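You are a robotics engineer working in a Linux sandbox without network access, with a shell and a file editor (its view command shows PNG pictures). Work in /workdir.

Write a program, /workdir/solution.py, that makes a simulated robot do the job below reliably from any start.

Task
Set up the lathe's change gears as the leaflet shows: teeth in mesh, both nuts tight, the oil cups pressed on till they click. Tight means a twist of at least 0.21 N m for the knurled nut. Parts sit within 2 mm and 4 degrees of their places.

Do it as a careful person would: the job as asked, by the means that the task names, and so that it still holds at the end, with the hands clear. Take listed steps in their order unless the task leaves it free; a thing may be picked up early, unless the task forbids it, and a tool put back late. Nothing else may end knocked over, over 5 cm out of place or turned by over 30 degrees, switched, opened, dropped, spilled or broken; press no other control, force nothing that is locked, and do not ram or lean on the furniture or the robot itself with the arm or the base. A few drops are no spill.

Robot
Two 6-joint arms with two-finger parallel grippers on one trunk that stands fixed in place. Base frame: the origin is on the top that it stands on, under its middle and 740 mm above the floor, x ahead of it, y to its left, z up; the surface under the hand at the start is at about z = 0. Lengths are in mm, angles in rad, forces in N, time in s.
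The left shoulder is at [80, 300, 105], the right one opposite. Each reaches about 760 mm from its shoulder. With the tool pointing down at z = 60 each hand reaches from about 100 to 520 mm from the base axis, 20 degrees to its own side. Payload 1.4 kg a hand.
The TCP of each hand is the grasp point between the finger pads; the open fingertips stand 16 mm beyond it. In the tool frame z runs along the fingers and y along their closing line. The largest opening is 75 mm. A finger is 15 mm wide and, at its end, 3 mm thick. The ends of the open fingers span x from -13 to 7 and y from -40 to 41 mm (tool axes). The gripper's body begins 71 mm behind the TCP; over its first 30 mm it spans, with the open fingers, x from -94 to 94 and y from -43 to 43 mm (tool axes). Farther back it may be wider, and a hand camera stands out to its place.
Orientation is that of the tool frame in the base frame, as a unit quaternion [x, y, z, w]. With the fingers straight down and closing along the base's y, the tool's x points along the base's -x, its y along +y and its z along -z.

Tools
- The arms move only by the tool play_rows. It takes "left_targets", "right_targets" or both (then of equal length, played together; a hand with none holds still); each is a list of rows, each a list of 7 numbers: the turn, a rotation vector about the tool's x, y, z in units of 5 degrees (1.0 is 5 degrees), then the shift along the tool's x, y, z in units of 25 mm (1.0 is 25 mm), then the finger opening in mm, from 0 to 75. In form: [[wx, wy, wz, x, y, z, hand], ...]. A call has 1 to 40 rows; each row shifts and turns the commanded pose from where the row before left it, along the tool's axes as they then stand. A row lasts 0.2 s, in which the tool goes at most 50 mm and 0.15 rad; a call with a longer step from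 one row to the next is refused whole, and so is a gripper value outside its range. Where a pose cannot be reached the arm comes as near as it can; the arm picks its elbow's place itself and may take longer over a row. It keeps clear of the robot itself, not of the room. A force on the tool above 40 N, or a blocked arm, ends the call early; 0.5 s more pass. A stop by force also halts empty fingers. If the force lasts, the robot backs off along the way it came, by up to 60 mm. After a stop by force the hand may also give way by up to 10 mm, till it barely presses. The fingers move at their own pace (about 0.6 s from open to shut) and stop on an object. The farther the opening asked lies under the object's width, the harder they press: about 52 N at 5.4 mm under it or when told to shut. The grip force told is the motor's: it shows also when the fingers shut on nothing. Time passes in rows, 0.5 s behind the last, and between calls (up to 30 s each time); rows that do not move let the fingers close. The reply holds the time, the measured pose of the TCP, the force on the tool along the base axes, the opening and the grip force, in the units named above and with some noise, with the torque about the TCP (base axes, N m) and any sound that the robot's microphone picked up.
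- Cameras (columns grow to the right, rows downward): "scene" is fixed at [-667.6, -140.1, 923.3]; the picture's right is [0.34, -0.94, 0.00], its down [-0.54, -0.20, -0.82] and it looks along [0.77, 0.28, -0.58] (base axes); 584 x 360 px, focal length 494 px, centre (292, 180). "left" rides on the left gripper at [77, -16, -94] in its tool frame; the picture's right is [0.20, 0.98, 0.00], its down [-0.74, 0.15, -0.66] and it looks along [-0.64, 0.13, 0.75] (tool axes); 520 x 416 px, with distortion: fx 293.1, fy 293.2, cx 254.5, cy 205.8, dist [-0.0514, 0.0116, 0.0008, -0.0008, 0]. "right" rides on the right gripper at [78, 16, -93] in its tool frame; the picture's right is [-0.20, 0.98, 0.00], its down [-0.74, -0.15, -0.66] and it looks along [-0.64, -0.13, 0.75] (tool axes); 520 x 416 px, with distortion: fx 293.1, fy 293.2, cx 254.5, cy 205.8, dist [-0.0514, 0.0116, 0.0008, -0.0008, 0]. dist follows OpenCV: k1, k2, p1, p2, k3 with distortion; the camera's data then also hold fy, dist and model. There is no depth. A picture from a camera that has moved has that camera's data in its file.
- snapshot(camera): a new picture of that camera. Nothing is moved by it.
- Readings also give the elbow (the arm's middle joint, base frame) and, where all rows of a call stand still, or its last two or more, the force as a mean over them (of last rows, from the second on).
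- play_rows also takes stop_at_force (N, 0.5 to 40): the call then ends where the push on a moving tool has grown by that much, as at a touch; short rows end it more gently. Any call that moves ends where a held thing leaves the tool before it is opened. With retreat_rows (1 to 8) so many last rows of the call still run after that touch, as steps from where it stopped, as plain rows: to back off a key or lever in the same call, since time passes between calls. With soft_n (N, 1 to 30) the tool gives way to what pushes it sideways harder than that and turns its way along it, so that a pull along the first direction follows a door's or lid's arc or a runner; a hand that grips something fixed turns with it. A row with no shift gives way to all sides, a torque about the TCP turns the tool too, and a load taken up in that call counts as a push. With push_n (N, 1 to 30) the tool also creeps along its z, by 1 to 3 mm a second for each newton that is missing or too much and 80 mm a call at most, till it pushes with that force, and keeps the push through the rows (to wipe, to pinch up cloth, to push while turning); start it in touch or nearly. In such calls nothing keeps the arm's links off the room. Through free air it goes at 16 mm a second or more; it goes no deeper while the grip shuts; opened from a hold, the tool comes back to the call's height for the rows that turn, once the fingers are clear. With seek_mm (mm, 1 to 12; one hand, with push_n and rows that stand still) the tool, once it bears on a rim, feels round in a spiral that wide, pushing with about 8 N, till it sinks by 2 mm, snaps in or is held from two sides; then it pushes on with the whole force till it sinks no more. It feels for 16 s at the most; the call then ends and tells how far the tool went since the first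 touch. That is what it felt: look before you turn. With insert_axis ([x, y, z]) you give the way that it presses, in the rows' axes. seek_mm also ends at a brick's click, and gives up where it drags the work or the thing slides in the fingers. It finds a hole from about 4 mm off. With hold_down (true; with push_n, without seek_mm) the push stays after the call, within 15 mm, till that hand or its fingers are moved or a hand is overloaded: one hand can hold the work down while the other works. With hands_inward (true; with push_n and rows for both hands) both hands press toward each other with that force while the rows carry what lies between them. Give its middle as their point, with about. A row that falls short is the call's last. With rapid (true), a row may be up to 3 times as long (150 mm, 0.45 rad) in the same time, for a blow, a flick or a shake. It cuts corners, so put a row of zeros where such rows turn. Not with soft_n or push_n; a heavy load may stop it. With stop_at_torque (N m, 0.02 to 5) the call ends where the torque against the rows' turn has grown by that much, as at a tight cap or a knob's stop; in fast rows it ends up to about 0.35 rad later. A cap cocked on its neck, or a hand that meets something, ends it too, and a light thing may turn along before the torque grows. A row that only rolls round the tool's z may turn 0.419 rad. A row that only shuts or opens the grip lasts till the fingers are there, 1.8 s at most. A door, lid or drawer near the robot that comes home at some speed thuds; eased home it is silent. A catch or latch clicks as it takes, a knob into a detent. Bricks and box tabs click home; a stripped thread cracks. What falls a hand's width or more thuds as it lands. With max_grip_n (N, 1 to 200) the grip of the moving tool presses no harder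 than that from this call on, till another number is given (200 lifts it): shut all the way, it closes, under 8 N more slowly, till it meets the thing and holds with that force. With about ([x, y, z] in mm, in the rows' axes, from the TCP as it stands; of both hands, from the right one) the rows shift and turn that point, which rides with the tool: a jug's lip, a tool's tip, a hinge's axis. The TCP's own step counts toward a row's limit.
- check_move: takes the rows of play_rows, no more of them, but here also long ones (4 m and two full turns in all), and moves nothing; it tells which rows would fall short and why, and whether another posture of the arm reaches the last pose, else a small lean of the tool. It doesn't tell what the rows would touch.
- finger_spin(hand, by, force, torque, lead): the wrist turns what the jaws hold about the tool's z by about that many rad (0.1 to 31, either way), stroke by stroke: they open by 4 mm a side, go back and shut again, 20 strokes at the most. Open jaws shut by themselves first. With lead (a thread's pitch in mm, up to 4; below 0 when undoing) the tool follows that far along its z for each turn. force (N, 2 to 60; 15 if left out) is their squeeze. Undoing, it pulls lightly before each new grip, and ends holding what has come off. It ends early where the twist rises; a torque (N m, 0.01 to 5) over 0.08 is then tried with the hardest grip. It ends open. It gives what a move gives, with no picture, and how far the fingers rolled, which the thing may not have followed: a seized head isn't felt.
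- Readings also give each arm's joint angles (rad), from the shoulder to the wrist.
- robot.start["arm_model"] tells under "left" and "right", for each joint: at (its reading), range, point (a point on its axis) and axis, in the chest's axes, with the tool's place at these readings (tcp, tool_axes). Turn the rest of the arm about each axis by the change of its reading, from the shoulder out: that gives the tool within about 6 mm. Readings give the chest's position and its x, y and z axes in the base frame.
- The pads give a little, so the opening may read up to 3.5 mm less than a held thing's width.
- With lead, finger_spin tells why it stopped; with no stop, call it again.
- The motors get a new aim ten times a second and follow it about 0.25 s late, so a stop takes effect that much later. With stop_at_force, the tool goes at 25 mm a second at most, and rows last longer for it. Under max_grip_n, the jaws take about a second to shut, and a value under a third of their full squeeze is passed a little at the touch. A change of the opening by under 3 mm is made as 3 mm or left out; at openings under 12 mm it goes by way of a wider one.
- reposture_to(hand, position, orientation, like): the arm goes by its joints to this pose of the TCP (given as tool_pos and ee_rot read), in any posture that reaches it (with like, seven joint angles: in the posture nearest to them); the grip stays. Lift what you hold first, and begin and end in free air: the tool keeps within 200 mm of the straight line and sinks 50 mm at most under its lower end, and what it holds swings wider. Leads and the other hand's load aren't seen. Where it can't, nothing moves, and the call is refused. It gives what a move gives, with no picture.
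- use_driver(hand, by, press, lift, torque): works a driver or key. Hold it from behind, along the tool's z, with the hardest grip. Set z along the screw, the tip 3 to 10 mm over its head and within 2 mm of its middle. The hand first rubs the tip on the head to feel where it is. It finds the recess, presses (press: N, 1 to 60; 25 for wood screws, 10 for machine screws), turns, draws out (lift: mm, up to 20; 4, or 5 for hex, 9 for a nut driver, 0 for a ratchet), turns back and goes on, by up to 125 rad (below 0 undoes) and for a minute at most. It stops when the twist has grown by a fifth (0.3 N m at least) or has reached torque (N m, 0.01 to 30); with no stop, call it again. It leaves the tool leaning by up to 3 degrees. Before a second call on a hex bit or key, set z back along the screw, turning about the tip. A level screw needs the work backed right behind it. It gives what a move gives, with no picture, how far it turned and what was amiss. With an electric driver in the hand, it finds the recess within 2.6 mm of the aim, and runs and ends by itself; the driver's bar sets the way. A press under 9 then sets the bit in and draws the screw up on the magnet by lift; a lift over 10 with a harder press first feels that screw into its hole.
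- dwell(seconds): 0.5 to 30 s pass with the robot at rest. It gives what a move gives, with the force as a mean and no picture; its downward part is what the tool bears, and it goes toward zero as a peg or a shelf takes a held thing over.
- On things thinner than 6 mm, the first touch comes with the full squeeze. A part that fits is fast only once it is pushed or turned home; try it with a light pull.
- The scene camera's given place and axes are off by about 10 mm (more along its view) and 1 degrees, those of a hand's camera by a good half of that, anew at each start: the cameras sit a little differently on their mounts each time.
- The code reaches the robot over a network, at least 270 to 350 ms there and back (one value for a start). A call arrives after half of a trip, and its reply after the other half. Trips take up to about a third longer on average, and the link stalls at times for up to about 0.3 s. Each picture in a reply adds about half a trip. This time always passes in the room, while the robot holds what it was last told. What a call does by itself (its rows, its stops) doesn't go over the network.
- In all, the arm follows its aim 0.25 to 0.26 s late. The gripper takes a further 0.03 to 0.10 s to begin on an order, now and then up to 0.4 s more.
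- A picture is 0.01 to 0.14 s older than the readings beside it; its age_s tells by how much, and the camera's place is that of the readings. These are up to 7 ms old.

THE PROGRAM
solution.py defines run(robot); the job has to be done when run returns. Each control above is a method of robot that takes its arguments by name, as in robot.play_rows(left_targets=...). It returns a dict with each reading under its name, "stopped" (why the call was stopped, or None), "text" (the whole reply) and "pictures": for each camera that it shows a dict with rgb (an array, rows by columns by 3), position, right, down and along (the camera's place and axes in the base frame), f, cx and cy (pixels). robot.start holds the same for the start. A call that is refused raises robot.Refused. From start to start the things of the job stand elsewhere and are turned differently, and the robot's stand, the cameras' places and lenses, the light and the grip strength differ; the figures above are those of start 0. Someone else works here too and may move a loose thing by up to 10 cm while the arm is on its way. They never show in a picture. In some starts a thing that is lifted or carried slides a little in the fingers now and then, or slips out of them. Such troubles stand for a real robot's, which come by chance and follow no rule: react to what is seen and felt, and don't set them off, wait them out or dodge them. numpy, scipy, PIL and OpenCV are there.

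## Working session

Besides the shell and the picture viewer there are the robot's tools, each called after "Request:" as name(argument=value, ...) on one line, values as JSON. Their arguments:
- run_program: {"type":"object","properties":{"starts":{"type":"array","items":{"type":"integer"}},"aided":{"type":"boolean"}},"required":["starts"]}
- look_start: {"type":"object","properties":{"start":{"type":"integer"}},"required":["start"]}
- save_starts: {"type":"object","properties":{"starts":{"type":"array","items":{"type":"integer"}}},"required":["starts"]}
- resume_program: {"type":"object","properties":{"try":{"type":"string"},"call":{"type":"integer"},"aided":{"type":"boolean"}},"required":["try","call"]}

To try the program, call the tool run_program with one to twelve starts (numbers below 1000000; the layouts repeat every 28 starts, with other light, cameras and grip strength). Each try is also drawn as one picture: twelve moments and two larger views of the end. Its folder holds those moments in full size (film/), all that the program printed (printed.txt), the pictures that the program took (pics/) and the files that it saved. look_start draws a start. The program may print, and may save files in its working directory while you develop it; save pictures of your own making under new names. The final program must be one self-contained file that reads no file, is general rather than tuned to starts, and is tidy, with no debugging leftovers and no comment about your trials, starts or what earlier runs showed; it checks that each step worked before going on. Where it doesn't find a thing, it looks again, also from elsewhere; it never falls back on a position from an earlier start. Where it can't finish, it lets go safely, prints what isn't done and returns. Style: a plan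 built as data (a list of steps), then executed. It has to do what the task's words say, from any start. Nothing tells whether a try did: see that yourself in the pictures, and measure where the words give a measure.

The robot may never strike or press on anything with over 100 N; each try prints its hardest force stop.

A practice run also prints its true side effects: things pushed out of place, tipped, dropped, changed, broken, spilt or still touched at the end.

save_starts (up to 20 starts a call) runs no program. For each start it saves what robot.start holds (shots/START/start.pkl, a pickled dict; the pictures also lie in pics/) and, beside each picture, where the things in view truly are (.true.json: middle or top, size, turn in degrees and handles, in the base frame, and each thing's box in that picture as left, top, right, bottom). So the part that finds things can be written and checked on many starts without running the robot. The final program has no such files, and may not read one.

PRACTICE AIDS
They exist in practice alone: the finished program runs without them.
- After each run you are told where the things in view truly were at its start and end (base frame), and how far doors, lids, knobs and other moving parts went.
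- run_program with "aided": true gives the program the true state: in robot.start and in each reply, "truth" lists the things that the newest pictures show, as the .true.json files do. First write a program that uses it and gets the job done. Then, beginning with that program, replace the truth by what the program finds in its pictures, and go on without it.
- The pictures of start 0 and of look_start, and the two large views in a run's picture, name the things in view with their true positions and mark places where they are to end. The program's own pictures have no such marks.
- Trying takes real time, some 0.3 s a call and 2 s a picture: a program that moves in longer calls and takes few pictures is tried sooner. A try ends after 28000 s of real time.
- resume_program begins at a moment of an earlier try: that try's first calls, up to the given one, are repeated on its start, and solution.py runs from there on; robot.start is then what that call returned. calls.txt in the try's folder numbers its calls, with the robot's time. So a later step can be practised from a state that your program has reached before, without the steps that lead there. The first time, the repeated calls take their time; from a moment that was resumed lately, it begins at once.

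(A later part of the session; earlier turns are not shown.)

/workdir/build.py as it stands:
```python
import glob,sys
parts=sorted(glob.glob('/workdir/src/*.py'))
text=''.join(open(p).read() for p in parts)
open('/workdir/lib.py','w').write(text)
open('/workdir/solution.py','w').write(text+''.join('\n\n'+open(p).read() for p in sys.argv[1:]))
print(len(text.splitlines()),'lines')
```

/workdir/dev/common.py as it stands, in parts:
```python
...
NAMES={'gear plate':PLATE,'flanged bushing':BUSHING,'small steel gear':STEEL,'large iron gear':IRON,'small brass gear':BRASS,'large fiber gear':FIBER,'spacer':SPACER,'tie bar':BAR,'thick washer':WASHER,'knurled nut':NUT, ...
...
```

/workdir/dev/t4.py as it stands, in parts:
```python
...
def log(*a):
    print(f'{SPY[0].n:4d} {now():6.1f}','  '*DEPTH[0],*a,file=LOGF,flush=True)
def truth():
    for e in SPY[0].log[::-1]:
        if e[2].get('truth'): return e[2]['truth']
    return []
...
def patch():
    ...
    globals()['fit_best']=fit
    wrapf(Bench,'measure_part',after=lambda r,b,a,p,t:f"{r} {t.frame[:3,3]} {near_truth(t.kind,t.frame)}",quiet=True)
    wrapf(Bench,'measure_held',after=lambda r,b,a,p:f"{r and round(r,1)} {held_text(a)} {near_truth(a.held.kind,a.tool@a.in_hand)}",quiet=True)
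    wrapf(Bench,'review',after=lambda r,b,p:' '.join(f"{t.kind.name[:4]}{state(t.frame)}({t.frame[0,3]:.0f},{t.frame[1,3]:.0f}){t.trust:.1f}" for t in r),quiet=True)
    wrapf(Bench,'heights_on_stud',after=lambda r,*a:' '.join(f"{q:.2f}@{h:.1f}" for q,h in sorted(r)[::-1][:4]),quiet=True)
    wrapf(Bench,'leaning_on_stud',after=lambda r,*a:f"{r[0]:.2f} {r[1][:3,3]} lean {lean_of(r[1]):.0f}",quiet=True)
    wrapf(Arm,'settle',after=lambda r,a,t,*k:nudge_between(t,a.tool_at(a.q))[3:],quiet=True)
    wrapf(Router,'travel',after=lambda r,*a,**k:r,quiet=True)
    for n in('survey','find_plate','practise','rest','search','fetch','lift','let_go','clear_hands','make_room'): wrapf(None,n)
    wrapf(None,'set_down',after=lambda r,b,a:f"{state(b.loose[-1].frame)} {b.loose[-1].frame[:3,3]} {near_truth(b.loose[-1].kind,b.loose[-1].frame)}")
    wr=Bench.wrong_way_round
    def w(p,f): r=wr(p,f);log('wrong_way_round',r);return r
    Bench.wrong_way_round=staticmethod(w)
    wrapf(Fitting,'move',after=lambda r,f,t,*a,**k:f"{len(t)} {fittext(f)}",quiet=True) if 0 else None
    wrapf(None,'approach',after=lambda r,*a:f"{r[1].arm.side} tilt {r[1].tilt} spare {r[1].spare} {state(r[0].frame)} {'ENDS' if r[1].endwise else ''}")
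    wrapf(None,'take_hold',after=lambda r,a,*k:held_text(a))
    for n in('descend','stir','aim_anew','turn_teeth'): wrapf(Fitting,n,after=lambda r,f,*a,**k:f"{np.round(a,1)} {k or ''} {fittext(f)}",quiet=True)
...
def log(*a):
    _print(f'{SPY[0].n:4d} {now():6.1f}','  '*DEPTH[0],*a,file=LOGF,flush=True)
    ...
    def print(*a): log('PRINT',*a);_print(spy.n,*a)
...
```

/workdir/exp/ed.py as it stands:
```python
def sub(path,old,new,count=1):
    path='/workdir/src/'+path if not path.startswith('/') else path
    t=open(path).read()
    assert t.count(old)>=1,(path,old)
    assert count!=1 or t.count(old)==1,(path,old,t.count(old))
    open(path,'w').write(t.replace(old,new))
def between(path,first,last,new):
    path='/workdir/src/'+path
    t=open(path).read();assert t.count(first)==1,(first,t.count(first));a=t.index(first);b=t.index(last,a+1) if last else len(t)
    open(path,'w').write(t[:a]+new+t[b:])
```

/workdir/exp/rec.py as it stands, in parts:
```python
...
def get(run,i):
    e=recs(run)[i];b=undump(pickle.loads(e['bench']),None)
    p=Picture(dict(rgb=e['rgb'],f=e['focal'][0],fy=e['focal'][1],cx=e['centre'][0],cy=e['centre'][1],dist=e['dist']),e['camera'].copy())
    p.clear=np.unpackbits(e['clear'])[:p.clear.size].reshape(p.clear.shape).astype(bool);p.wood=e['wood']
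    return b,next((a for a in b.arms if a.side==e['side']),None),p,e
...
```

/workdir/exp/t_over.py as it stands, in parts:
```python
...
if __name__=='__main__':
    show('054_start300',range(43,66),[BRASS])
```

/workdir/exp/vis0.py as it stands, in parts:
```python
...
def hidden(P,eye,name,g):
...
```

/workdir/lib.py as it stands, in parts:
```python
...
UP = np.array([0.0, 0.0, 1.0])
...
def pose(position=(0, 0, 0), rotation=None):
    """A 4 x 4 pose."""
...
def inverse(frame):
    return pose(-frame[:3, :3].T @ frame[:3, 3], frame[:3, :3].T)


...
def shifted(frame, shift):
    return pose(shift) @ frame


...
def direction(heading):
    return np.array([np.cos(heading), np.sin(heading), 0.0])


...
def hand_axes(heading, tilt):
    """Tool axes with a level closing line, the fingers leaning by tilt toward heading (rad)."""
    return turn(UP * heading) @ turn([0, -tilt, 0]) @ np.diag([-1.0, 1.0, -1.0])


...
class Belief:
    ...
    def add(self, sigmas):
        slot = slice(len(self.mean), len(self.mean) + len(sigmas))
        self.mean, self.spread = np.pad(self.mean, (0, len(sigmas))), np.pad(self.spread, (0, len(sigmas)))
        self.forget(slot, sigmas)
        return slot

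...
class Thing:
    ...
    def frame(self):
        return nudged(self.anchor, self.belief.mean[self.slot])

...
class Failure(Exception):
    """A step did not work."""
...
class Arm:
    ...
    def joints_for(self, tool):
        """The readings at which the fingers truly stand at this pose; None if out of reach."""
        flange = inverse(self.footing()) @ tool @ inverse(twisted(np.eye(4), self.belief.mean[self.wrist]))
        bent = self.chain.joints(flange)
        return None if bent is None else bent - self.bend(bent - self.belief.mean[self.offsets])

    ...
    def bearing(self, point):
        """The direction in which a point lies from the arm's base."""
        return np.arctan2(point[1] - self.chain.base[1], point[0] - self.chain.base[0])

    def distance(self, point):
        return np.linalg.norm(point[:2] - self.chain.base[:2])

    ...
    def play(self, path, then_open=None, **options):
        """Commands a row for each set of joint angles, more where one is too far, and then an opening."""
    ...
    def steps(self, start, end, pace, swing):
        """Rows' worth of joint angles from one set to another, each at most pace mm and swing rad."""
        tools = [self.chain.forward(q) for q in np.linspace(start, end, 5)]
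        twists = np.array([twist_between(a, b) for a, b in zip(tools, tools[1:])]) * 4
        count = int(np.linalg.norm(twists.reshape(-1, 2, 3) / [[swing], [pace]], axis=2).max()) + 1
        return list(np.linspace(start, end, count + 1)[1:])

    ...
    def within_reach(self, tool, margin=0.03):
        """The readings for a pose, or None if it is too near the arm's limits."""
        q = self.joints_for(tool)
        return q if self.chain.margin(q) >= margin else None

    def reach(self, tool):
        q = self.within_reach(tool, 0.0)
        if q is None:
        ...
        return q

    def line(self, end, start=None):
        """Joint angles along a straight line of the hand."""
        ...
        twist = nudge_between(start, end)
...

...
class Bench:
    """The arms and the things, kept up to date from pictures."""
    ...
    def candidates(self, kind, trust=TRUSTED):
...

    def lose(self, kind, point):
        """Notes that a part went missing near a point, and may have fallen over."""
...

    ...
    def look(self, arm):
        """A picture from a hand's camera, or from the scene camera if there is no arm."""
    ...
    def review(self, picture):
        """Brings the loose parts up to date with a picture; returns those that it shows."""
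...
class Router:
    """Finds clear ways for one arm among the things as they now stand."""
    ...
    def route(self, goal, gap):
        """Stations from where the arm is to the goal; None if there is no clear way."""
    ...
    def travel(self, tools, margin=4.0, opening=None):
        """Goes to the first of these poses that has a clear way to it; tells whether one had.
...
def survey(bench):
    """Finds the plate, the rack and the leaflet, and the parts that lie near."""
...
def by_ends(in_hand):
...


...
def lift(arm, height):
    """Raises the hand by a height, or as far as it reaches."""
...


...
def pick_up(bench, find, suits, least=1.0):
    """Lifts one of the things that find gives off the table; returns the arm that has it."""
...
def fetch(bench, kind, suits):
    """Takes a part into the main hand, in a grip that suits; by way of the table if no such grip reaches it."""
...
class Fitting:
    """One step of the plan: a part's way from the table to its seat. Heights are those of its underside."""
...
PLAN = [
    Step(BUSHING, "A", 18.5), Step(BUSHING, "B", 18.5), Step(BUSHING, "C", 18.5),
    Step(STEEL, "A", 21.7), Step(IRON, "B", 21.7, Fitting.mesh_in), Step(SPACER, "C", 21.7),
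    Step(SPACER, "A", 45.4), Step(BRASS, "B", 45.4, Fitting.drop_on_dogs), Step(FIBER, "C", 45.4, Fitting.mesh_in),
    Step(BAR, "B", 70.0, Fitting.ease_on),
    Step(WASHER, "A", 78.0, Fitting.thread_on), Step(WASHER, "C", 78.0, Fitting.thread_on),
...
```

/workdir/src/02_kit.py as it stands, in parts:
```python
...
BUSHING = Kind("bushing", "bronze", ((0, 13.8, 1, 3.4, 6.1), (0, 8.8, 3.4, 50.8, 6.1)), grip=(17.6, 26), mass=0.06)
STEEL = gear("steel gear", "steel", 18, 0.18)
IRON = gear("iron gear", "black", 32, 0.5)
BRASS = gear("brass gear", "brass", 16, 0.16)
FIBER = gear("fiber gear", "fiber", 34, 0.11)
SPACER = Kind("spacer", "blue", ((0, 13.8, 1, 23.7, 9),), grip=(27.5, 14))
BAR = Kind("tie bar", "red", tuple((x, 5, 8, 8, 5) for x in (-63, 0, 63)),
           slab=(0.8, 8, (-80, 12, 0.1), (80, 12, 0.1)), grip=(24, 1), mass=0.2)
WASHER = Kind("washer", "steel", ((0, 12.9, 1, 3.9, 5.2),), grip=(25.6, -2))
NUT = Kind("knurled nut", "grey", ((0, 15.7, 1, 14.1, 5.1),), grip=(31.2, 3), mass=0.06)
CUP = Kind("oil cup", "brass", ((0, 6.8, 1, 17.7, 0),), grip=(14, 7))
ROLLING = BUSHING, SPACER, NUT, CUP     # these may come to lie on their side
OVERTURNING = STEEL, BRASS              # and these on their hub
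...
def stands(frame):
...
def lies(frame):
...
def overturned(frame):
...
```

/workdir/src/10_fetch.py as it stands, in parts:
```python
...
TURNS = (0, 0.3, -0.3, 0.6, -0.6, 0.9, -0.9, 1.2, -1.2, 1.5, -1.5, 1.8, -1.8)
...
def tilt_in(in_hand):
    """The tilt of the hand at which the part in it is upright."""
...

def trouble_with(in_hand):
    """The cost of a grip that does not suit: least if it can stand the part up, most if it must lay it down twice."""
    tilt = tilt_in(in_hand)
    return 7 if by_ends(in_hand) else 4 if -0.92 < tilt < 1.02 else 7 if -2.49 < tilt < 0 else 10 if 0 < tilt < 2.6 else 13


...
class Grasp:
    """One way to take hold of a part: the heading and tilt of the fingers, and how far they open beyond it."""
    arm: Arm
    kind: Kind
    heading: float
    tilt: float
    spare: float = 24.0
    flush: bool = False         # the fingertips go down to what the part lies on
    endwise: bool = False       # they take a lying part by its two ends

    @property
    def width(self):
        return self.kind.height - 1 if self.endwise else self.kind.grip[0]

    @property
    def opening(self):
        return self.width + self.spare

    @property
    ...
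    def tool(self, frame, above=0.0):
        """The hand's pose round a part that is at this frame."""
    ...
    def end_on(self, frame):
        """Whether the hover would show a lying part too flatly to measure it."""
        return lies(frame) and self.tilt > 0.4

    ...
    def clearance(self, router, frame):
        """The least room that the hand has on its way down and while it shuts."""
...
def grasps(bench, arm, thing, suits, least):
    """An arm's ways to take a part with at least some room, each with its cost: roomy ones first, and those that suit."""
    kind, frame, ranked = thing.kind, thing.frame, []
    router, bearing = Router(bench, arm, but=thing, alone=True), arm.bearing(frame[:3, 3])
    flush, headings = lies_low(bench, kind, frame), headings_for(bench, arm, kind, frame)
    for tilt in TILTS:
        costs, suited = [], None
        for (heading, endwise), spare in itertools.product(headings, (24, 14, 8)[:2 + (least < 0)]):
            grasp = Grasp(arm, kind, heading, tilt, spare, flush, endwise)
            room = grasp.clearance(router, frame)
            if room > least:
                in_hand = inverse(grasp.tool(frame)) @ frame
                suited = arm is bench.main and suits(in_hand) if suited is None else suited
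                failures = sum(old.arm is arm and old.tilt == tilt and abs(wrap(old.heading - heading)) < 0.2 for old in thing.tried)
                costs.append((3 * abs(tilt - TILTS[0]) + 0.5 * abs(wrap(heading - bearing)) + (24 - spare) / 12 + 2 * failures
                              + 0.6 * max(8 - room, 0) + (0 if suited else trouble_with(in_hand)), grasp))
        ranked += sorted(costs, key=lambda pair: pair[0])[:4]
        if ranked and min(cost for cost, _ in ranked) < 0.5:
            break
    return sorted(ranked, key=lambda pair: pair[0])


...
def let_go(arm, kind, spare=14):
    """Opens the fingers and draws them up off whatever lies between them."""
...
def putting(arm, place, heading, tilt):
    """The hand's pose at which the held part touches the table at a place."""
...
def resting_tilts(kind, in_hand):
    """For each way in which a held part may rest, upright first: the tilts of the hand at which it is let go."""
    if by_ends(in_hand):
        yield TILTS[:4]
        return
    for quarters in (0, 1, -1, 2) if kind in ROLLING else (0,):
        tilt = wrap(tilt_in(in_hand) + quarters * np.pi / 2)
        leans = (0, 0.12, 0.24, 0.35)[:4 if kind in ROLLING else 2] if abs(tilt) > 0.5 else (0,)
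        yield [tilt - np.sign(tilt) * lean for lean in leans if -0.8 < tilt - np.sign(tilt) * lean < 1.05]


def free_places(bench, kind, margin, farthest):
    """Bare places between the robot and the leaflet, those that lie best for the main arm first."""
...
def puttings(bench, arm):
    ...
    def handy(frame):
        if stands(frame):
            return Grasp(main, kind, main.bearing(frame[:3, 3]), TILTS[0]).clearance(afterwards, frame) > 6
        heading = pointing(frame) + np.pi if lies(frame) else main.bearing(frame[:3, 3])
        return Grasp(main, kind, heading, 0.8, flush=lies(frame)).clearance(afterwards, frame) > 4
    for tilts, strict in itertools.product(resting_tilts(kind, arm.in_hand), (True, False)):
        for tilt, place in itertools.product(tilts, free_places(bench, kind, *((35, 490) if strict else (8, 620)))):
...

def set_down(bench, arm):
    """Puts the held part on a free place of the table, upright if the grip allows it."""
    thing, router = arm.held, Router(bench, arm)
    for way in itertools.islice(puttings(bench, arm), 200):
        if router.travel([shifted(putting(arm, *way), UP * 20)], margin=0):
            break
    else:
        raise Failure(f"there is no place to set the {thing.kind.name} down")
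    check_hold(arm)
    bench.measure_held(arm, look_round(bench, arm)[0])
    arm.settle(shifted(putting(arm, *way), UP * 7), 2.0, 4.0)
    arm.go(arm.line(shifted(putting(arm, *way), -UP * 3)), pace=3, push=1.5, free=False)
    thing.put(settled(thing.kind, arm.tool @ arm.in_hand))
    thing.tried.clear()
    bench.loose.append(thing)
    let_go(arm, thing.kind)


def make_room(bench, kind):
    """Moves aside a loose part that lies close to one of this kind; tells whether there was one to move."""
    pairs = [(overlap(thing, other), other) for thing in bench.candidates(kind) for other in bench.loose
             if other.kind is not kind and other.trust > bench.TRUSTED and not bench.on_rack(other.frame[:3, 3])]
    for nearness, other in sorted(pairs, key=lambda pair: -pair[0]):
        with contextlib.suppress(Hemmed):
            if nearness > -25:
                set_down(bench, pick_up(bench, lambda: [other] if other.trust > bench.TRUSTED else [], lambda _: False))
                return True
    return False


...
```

```bash
cd /workdir && cat > /tmp/e3.py <<'EOF'
import sys; sys.path.insert(0,'exp')
from ed import *
F='10_fetch.py'
sub(F,'''def trouble_with(in_hand):
    """The cost of a grip that does not suit: least if it can stand the part up, most if it must lay it down twice."""
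    tilt = tilt_in(in_hand)
''','''def can_tip_over(kind, in_hand):
    """Whether an overturned gear is held so that the hand can turn it far enough to fall on its face."""
    return kind in OVERTURNING and -2.32 < tilt_in(in_hand) < -1.5


def trouble_with(kind, in_hand):
    """The cost of a grip that does not suit: least if it can stand the part up, most if it must lay it down twice."""
    tilt = tilt_in(in_hand)
    if kind.teeth and abs(tilt) > 1.5:
        return 2 if can_tip_over(kind, in_hand) else 13
''')
sub(F,'trouble_with(in_hand)), grasp','trouble_with(kind, in_hand)), grasp')
sub(F,'''    endwise: bool = False       # they take a lying part by its two ends
''','''    endwise: bool = False       # they take a lying part by its two ends
    by_teeth: bool = False      # they take an overturned gear, whose hub they cannot reach
''')
sub(F,'''        return self.kind.height - 1 if self.endwise else self.kind.grip[0]
''','''        return self.kind.height - 1 if self.endwise else 2 * self.kind.radius - 1.5 if self.by_teeth else self.kind.grip[0]
''')
sub(F,'''        """Whether the hover would show a lying part too flatly to measure it."""
        return lies(frame) and self.tilt > 0.4''','''        """Whether the hover would show a fallen part too flatly to measure it."""
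        return not stands(frame) and self.tilt > 0.4''')
sub(F,'''Grasp(arm, kind, heading, tilt, spare, flush, endwise)''','''Grasp(arm, kind, heading, tilt, spare, flush, endwise, kind in OVERTURNING and overturned(frame))''')
sub(F,'''if kind in ROLLING else (0,):''','''if kind in ROLLING else (0, 2):''')
sub(F,'''        return Grasp(main, kind, heading, 0.8, flush=lies(frame)).clearance(afterwards, frame) > 4
''','''        grasp = Grasp(main, kind, heading, 0.87, by_teeth=True) if kind.teeth else Grasp(main, kind, heading, 0.8, flush=lies(frame))
        return grasp.clearance(afterwards, frame) > 4
''')
sub(F,'''def make_room(bench, kind):''','''def tip_over(bench, arm):
    """Lets an overturned gear go just above a free place, turned so far that it comes down on its face."""
    kind, tilt = arm.held.kind, tilt_in(arm.in_hand) + 1.03
    ways = itertools.product((35, 45, 55), free_places(bench, kind, 45, 490)[:25], TURNS)
    if not Router(bench, arm).travel(shifted(putting(arm, place, arm.bearing(place) + turned, tilt), UP * rise)
                                     for rise, place, turned in ways):
        return set_down(bench, arm)
    bench.lose(kind, arm.tool[:3, 3])
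    let_go(arm, kind)


def make_room(bench, kind):''')
sub(F,'''            return
        set_down(bench, arm)
    raise Failure(f"the {kind.name} could not be taken''','''            return
        (tip_over if can_tip_over(kind, arm.in_hand) else set_down)(bench, arm)
    raise Failure(f"the {kind.name} could not be taken''')
EOF
python /tmp/e3.py && python build.py && cat > exp/t_over3.py <<'EOF'
from rec import *
import time
b,arm,p,e=get('054_start300',50)
b.review(p);T=b.candidates(BRASS);print([(t.frame[:3,3],t.frame[2,2],t.trust) for t in T])
f=Fitting(b,PLAN[7])
t0=time.time()
for cost,g in grasps(b,arm,T[0],f.suits,1)[:4]: print(round(cost,1),g.tilt,round(g.heading-arm.bearing(T[0].frame[:3,3]),2),g.spare,g.clearance(Router(b,arm,but=T[0]),T[0].frame))
print(time.time()-t0)
g=grasps(b,arm,T[0],f.suits,1)[0][1];tool=g.tool(T[0].frame)
arm.held=T[0];b.loose.remove(T[0]);arm.in_hand=inverse(tool)@T[0].frame;arm.q=arm.reach(shifted(tool,UP*25));arm.gap=43
print(tilt_in(arm.in_hand),can_tip_over(BRASS,arm.in_hand))
R=Router(b,arm);tilt=tilt_in(arm.in_hand)+1.03
P=free_places(b,BRASS,45,490);print(len(P))
for rise in(25,35,45,55):
    out=[]
    for place in P[:25]:
        for turned in TURNS:
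            q=arm.within_reach(shifted(putting(arm,place,arm.bearing(place)+turned,tilt),UP*rise))
            if q is not None: out.append((round(R.clearance(q,43)),round(arm.distance(place)),turned,R.clearance(q,43)>4 and len(R.route(q,43) or [])))
    print(rise,len(out),sorted(out)[::-1][:5],time.time()-t0)
EOF
cd exp && OMP_NUM_THREADS=1 python t_over3.py
```

```text
2520 lines
[(array([450.6, 350. ,  23.7]), np.float64(-1.0), np.float64(0.9717242806573949))]
4.2 0.87 -0.6 24 12.45081378033624
4.4 0.87 -0.9 24 12.458508612559207
4.6 0.87 -1.2 24 12.469133213742118
4.7 0.87 1.5 24 12.457443854290503
1.0401179790496826
-2.2715926535897935 True
190
25 50 [(-25, 349, 1.8, np.False_), (-25, 349, -1.8, np.False_), (-25, 344, 1.8, np.False_), (-25, 344, -1.8, np.False_), (-25, 342, 1.8, np.False_)] 2.2289106845855713
35 50 [(-15, 349, 1.8, np.False_), (-15, 344, 1.8, np.False_), (-15, 344, -1.8, np.False_), (-15, 342, 1.8, np.False_), (-15, 341, 1.8, np.False_)] 2.3683183193206787
45 50 [(-5, 349, 1.8, np.False_), (-5, 344, 1.8, np.False_), (-5, 344, -1.8, np.False_), (-5, 342, 1.8, np.False_), (-5, 341, 1.8, np.False_)] 2.5176589488983154
55 50 [(5, 349, 1.8, 0), (5, 344, 1.8, 0), (5, 342, 1.8, 0), (5, 341, 1.8, 0), (5, 341, -1.8, 0)] 3.2626962661743164
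```

```bash
cd /workdir/exp && cat > t_over4.py <<'EOF'
from rec import *
b,arm,p,e=get('054_start300',50)
print(np.round(arm.chain.limits,2) if hasattr(arm.chain,'limits') else [k for k in arm.chain.__dict__])
for tilt,zs in((-1.24,(75,130,190)),(1.3,(82,140,200)),(-.8,(32,100,160)),(.87,(32,100,160))):
    print('tilt',tilt,'turned 0 .3 .6 .9 1.2 1.5 1.65 1.8 2.0 2.2')
    for r in(150,200,260,320,400,480,560,640):
        print(r,' '.join(''.join('#' if arm.within_reach(pose(arm.chain.base*[1,1,0]+direction(0)*r+UP*z,hand_axes(t,tilt))) is not None else '.' for z in zs) for t in(0,.3,.6,.9,1.2,1.5,1.65,1.8,2.0,2.2)))
EOF
OMP_NUM_THREADS=1 python t_over4.py
```

```text
[[-2.6  3. ]
 [-1.5  2.1]
 [ 0.   3. ]
 [-1.5  1.5]
 [ 0.   3.1]
 [-2.1  2.1]]
tilt -1.24 turned 0 .3 .6 .9 1.2 1.5 1.65 1.8 2.0 2.2
150 ... ... ... ... ... #.. #.. #.. #.. #..
200 ... ... ... ... ... ... #.. #.. ##. ##.
260 ... ... ... ... ... ... #.. #.. ### ###
320 ... ... ... ... ... ... ... ##. ### ###
400 ... ... ... ... ... ... ... ##. ### ...
480 ... ... ... ... ... ... ... #.. ### ...
560 ... ... ... ... ... ... ... ... ### ...
640 ... ... ... ... ... ... ... ... ... ...
tilt 1.3 turned 0 .3 .6 .9 1.2 1.5 1.65 1.8 2.0 2.2
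150 ..# ... ... ... ... ... ... ... ... ...
200 .## ### ### ... ... ... ... ... ... ...
260 .## ### ### ### ... ... ... ... ... ...
320 ### ### ### ### ##. ... ... ... ... ...
400 ### ### ### ### ### ... ... ... ... ...
480 ### ### ### ### ### ... ... ... ... ...
560 ### ### ### ### ##. ... ... ... ... ...
640 ### ### ### ##. ... ... ... ... ... ...
tilt -0.8 turned 0 .3 .6 .9 1.2 1.5 1.65 1.8 2.0 2.2
150 #.. #.. #.. #.. #.. ##. ##. ##. ##. ##.
200 ... ... #.. #.. #.. ##. ##. ##. ### ###
260 ... ... ... ... #.. ##. ##. ### ### ###
320 ... ... ... ... #.. ##. ##. ### ### ###
400 ... ... ... ... ... #.. ##. ### ### ###
480 ... ... ... ... ... ... #.. ##. ### ###
560 ... ... ... ... ... ... ... ... ##. ...
640 ... ... ... ... ... ... ... ... ... ...
tilt 0.87 turned 0 .3 .6 .9 1.2 1.5 1.65 1.8 2.0 2.2
150 ### ### ### ##. ##. ... ... ... ... ...
200 ### ### ### ### ##. ... ... ... ... ...
260 ### ### ### ### ### ##. ... ... ... ...
320 ### ### ### ### ### ##. ... ... ... ...
400 ### ### ### ### ### ##. #.. ... ... ...
480 ### ### ### ### ### #.. ... ... ... ...
560 ### ### ### ### #.. ... ... ... ... ...
640 ##. ##. #.. ... ... ... ... ... ... ...
```

```bash
cd /workdir && cat > /tmp/e4.py <<'EOF'
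import sys; sys.path.insert(0,'exp')
from ed import *
F='10_fetch.py'
sub(F,'''itertools.product((35, 45, 55), free_places(bench, kind, 45, 490)[:25], TURNS)''','''itertools.product((50, 57), free_places(bench, kind, 45, 520)[:40], (2.0, -2.0))''')
sub(F,'''    if not Router(bench, arm).travel(shifted(putting(arm, place, arm.bearing(place) + turned, tilt), UP * rise)
                                     for rise, place, turned in ways):
''','''    tools = (shifted(putting(arm, place, arm.bearing(place) + turned, tilt), UP * rise) for rise, place, turned in ways)
    if not Router(bench, arm).travel(tools, margin=0):
''')
EOF
python /tmp/e4.py && python build.py && cd exp && sed -i 's/for turned in TURNS:/for turned in (2,-2):/; s/(25,35,45,55)/(50,57)/; s/R.clearance(q,43)>4 and/R.clearance(q,43)>0 and/; s/sorted(out)\[::-1\]\[:5\]/out[:14]/' t_over3.py && OMP_NUM_THREADS=1 python t_over3.py | tail -2; cat ../dev/drop.py
```

```text
2520 lines
50 50 [(0, 323, 2, 13), (-22, 323, -2, np.False_), (0, 313, 2, 13), (-17, 313, -2, np.False_), (0, 322, 2, 13), (-16, 322, -2, np.False_), (0, 305, 2, 13), (-28, 305, -2, np.False_), (0, 316, 2, 13), (-13, 316, -2, np.False_), (0, 331, 2, 13), (-16, 331, -2, np.False_), (0, 305, 2, 13), (-17, 305, -2, np.False_)] 5.666424036026001
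57 50 [(7, 323, 2, 13), (-22, 323, -2, np.False_), (7, 313, 2, 13), (-15, 313, -2, np.False_), (7, 322, 2, 13), (-9, 322, -2, np.False_), (7, 305, 2, 13), (-27, 305, -2, np.False_), (7, 316, 2, 13), (-7, 316, -2, np.False_), (7, 331, 2, 13), (-16, 331, -2, np.False_), (7, 305, 2, 13), (-17, 305, -2, np.False_)] 9.298949003219604
def dropping(steps):
    def mode(spy):
        rng=np.random.default_rng(int(abs(spy.start['left_tool_pos'][0])*10));lu=Fitting.line_up;left=set(steps)
        def line_up(f):
            b,arm,k=f.bench,f.arm,len(f.bench.fitted)
            if k not in left: return lu(f)
            left.discard(k);router=Router(b,arm);P=free_places(b,f.kind,25,430);P=[p for p in P if np.linalg.norm(p-b.plate.frame[:3,3])<260]
            for i in rng.permutation(len(P)):
                if router.travel([shifted(putting(arm,P[i],arm.bearing(P[i]),.22),UP*110)],margin=0): break
            end=nudged(arm.tool,np.r_[direction(rng.uniform(0,6.3))*.4,direction(arm.bearing(P[i])+rng.choice([-1.57,1.57]))*30])
            arm.go([arm.reach(end)]);arm.play([],then_open=60);spy.dwell(seconds=1.5)
            log('FORCED DROP',[(t['centre'],t['tilt']) for t in truth() if NAMES.get(t['name']) is f.kind])
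            raise Failure('forced drop')
        Fitting.line_up=line_up
        del PLAN[DEVSTEPS:];_run(spy)
    return mode
def recoveries(kinds):
    def mode(spy):
        rng=np.random.default_rng(int(abs(spy.start['left_tool_pos'][0])*10));b=Bench(spy,[s.kind for s in PLAN]);survey(b);arm=b.main
        cand=Bench.candidates;hidden=[]
        for kind in kinds:
            f=Fitting(b,[s for s in PLAN if s.kind is kind][0]);log('=====',kind.name)
            try:
                Bench.candidates=cand;fetch(b,kind,f.suits)
                router=Router(b,arm);P=free_places(b,kind,15,430);P=[p for p in P if np.linalg.norm(p-b.plate.frame[:3,3])<260]
                for i in rng.permutation(len(P)):
                    if router.travel([shifted(putting(arm,P[i],arm.bearing(P[i]),.22),UP*110)],margin=0): break
                end=nudged(arm.tool,np.r_[direction(rng.uniform(0,6.3))*.45,direction(arm.bearing(P[i])+rng.choice([-1.57,1.57]))*20])
                if arm.within_reach(end) is not None: arm.go([arm.reach(end)])
                arm.play([],then_open=60);spy.dwell(seconds=1.5)
                print('FORCED DROP',kind.name,P[i][:2],[(np.round(t['centre']).tolist(),t['tilt']) for t in truth() if NAMES.get(t['name']) is kind])
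                hidden[:]=[t.frame[:3,3] for t in cand(b,kind)]
                Bench.candidates=lambda s,k:[t for t in cand(s,k) if k is not kind or all(np.linalg.norm(t.frame[:3,3]-h)>25 for h in hidden)]
                f.withdraw()
            except Failure as e: print('fail before',e);f.withdraw();continue
            for attempt in range(3):
                try:
                    if arm.held: set_down(b,arm)
                    fetch(b,kind,f.suits);print('RECOVERED',kind.name,[(np.round(t['centre']).tolist(),t['tilt']) for t in truth() if NAMES.get(t['name']) is kind and t['centre'][2]>kind.height/2+10]);set_down(b,arm);break
                except Failure as e: print('fail',e);b.toppled.add(kind);f.withdraw()
    return mode
```

```bash
cd /workdir && cat > dev/drop2.py <<'EOF'
def drops(jobs):
    def mode(spy):
        rng=np.random.default_rng(int(abs(spy.start['left_tool_pos'][0])*10));b=Bench(spy,[s.kind for s in PLAN]);survey(b);arm=b.main
        cand=Bench.candidates;hidden=[]
        def true(kind,near):
            T=[t for t in truth() if NAMES.get(t['name']) is kind]
            t=min(T,key=lambda t:np.linalg.norm((np.array(t['centre'])-near)[:2]),default=None)
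            return t and f"tilt {t['tilt']} z {t['centre'][2]:.0f} off {np.linalg.norm((np.array(t['centre'])-near)[:2]):.0f}"
        for kind,how in jobs:
            f=Fitting(b,[s for s in PLAN if s.kind is kind][0]);log('=====',kind.name,how)
            try:
                suits=f.suits if how not in('over','rim') else (lambda h:not by_ends(h) and .84<tilt_in(h)<1.05)
                if arm.held and not(arm.held.kind is kind and suits(arm.in_hand)): set_down(b,arm)
                Bench.candidates=cand
                if not arm.held:
                    arm2=pick_up(b,functools.partial(search,b,kind),suits)
                    if arm2 is not arm or not suits(arm.in_hand): set_down(b,arm2);fetch(b,kind,suits)
                router=Router(b,arm);P=free_places(b,kind,40,450);P=[p for p in P if np.linalg.norm(p-b.plate.frame[:3,3])<300];P=[P[i] for i in rng.permutation(len(P))]
                if how in('over','rim'):
                    tilt=tilt_in(arm.in_hand)-(2.3 if how=='over' else np.pi/2)
                    assert router.travel((shifted(putting(arm,p,arm.bearing(p)+t,tilt),UP*r) for r in((60,70,80) if how=='over' else(3,6,10)) for p in P[:30] for t in(2,-2)),margin=0)
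                    at=arm.tool[:3,3];let_go(arm,kind)
                else:
                    tilt=tilt_in(arm.in_hand)
                    def start(p):
                        q=arm.joints_for(putting(arm,p,arm.bearing(p),tilt));return shifted(putting(arm,p,arm.bearing(p),tilt),UP*how)
                    way=direction(rng.uniform(0,6.3))*45
                    if kind.slab: assert router.travel(shifted(putting(arm,p,arm.bearing(p),tilt),UP*how-way) for p in P)
                    else: assert router.travel(shifted(start(p),-way) for p in P)
                    ends=arm.line(shifted(arm.tool,2*way));path=arm.steps(arm.q,ends[-1],30,.14);at=arm.tool[:3,3]+way
                    arm.opening=min(arm.width+25,75);arm.held=None
                    with contextlib.suppress(Stopped): arm.play(path)
                    lift(arm,30)
                spy.dwell(seconds=1.5);b.look(None)
                print('DROP',kind.name,how,true(kind,at))
                hidden[:]=[t.frame[:3,3] for t in cand(b,kind)];b.lose(kind,at)
                Bench.candidates=lambda s,k,trust=.3:[t for t in cand(s,k,trust) if k is not kind or all(np.linalg.norm(t.frame[:3,3]-h)>25 for h in hidden)]
            except (Failure,AssertionError) as e:
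                print('fail before',kind.name,repr(e)[:60])
                if arm.held and not arm.holds: b.lose(kind,arm.tool[:3,3]);arm.held=None
                if not arm.held: let_go(arm,kind)
                continue
            for attempt in range(2):
                try:
                    if arm.held: set_down(b,arm)
                    fetch(b,kind,f.suits);log('RECOVERED',kind.name,true(kind,arm.tool[:3,3]));break
                except Failure as e:
                    print('fail',kind.name,str(e)[:50]);b.toppled.add(kind)
                    for a in b.arms:
                        if a.held and not a.holds: b.lose(kind,a.tool[:3,3]);a.held=None
                        if not a.held and a.tool[2,3]<150: let_go(a,kind)
    return mode
EOF
cat > dev/cfg2.py <<'EOF'
DEVCAP=620;DEVSTEPS=17
H=(118,58)
MODES={0:drops([(BRASS,'over')]*3+[(STEEL,'over')]*3+[(NUT,'rim')]*3),
9:drops([(STEEL,'over')]*2+[(BRASS,'over')]*2+[(NUT,'rim')]*2+[(NUT,h) for h in H*5]),
2:drops([(k,h) for k in(BRASS,STEEL) for h in (170,118,58)*5]),
3:drops([(BUSHING,h) for h in H*7]),
4:drops([(k,h) for k in(WASHER,FIBER,IRON,BAR) for h in H*3]),
5:drops([(k,h) for k in(CUP,SPACER) for h in H*4])}
EOF
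sed -i "s/'clear_hands','make_room')/'clear_hands','make_room','tip_over')/" dev/t4.py && python build.py dev/common.py dev/t4.py dev/drop2.py dev/cfg2.py && python -c "import solution"
```

```text
2520 lines
```

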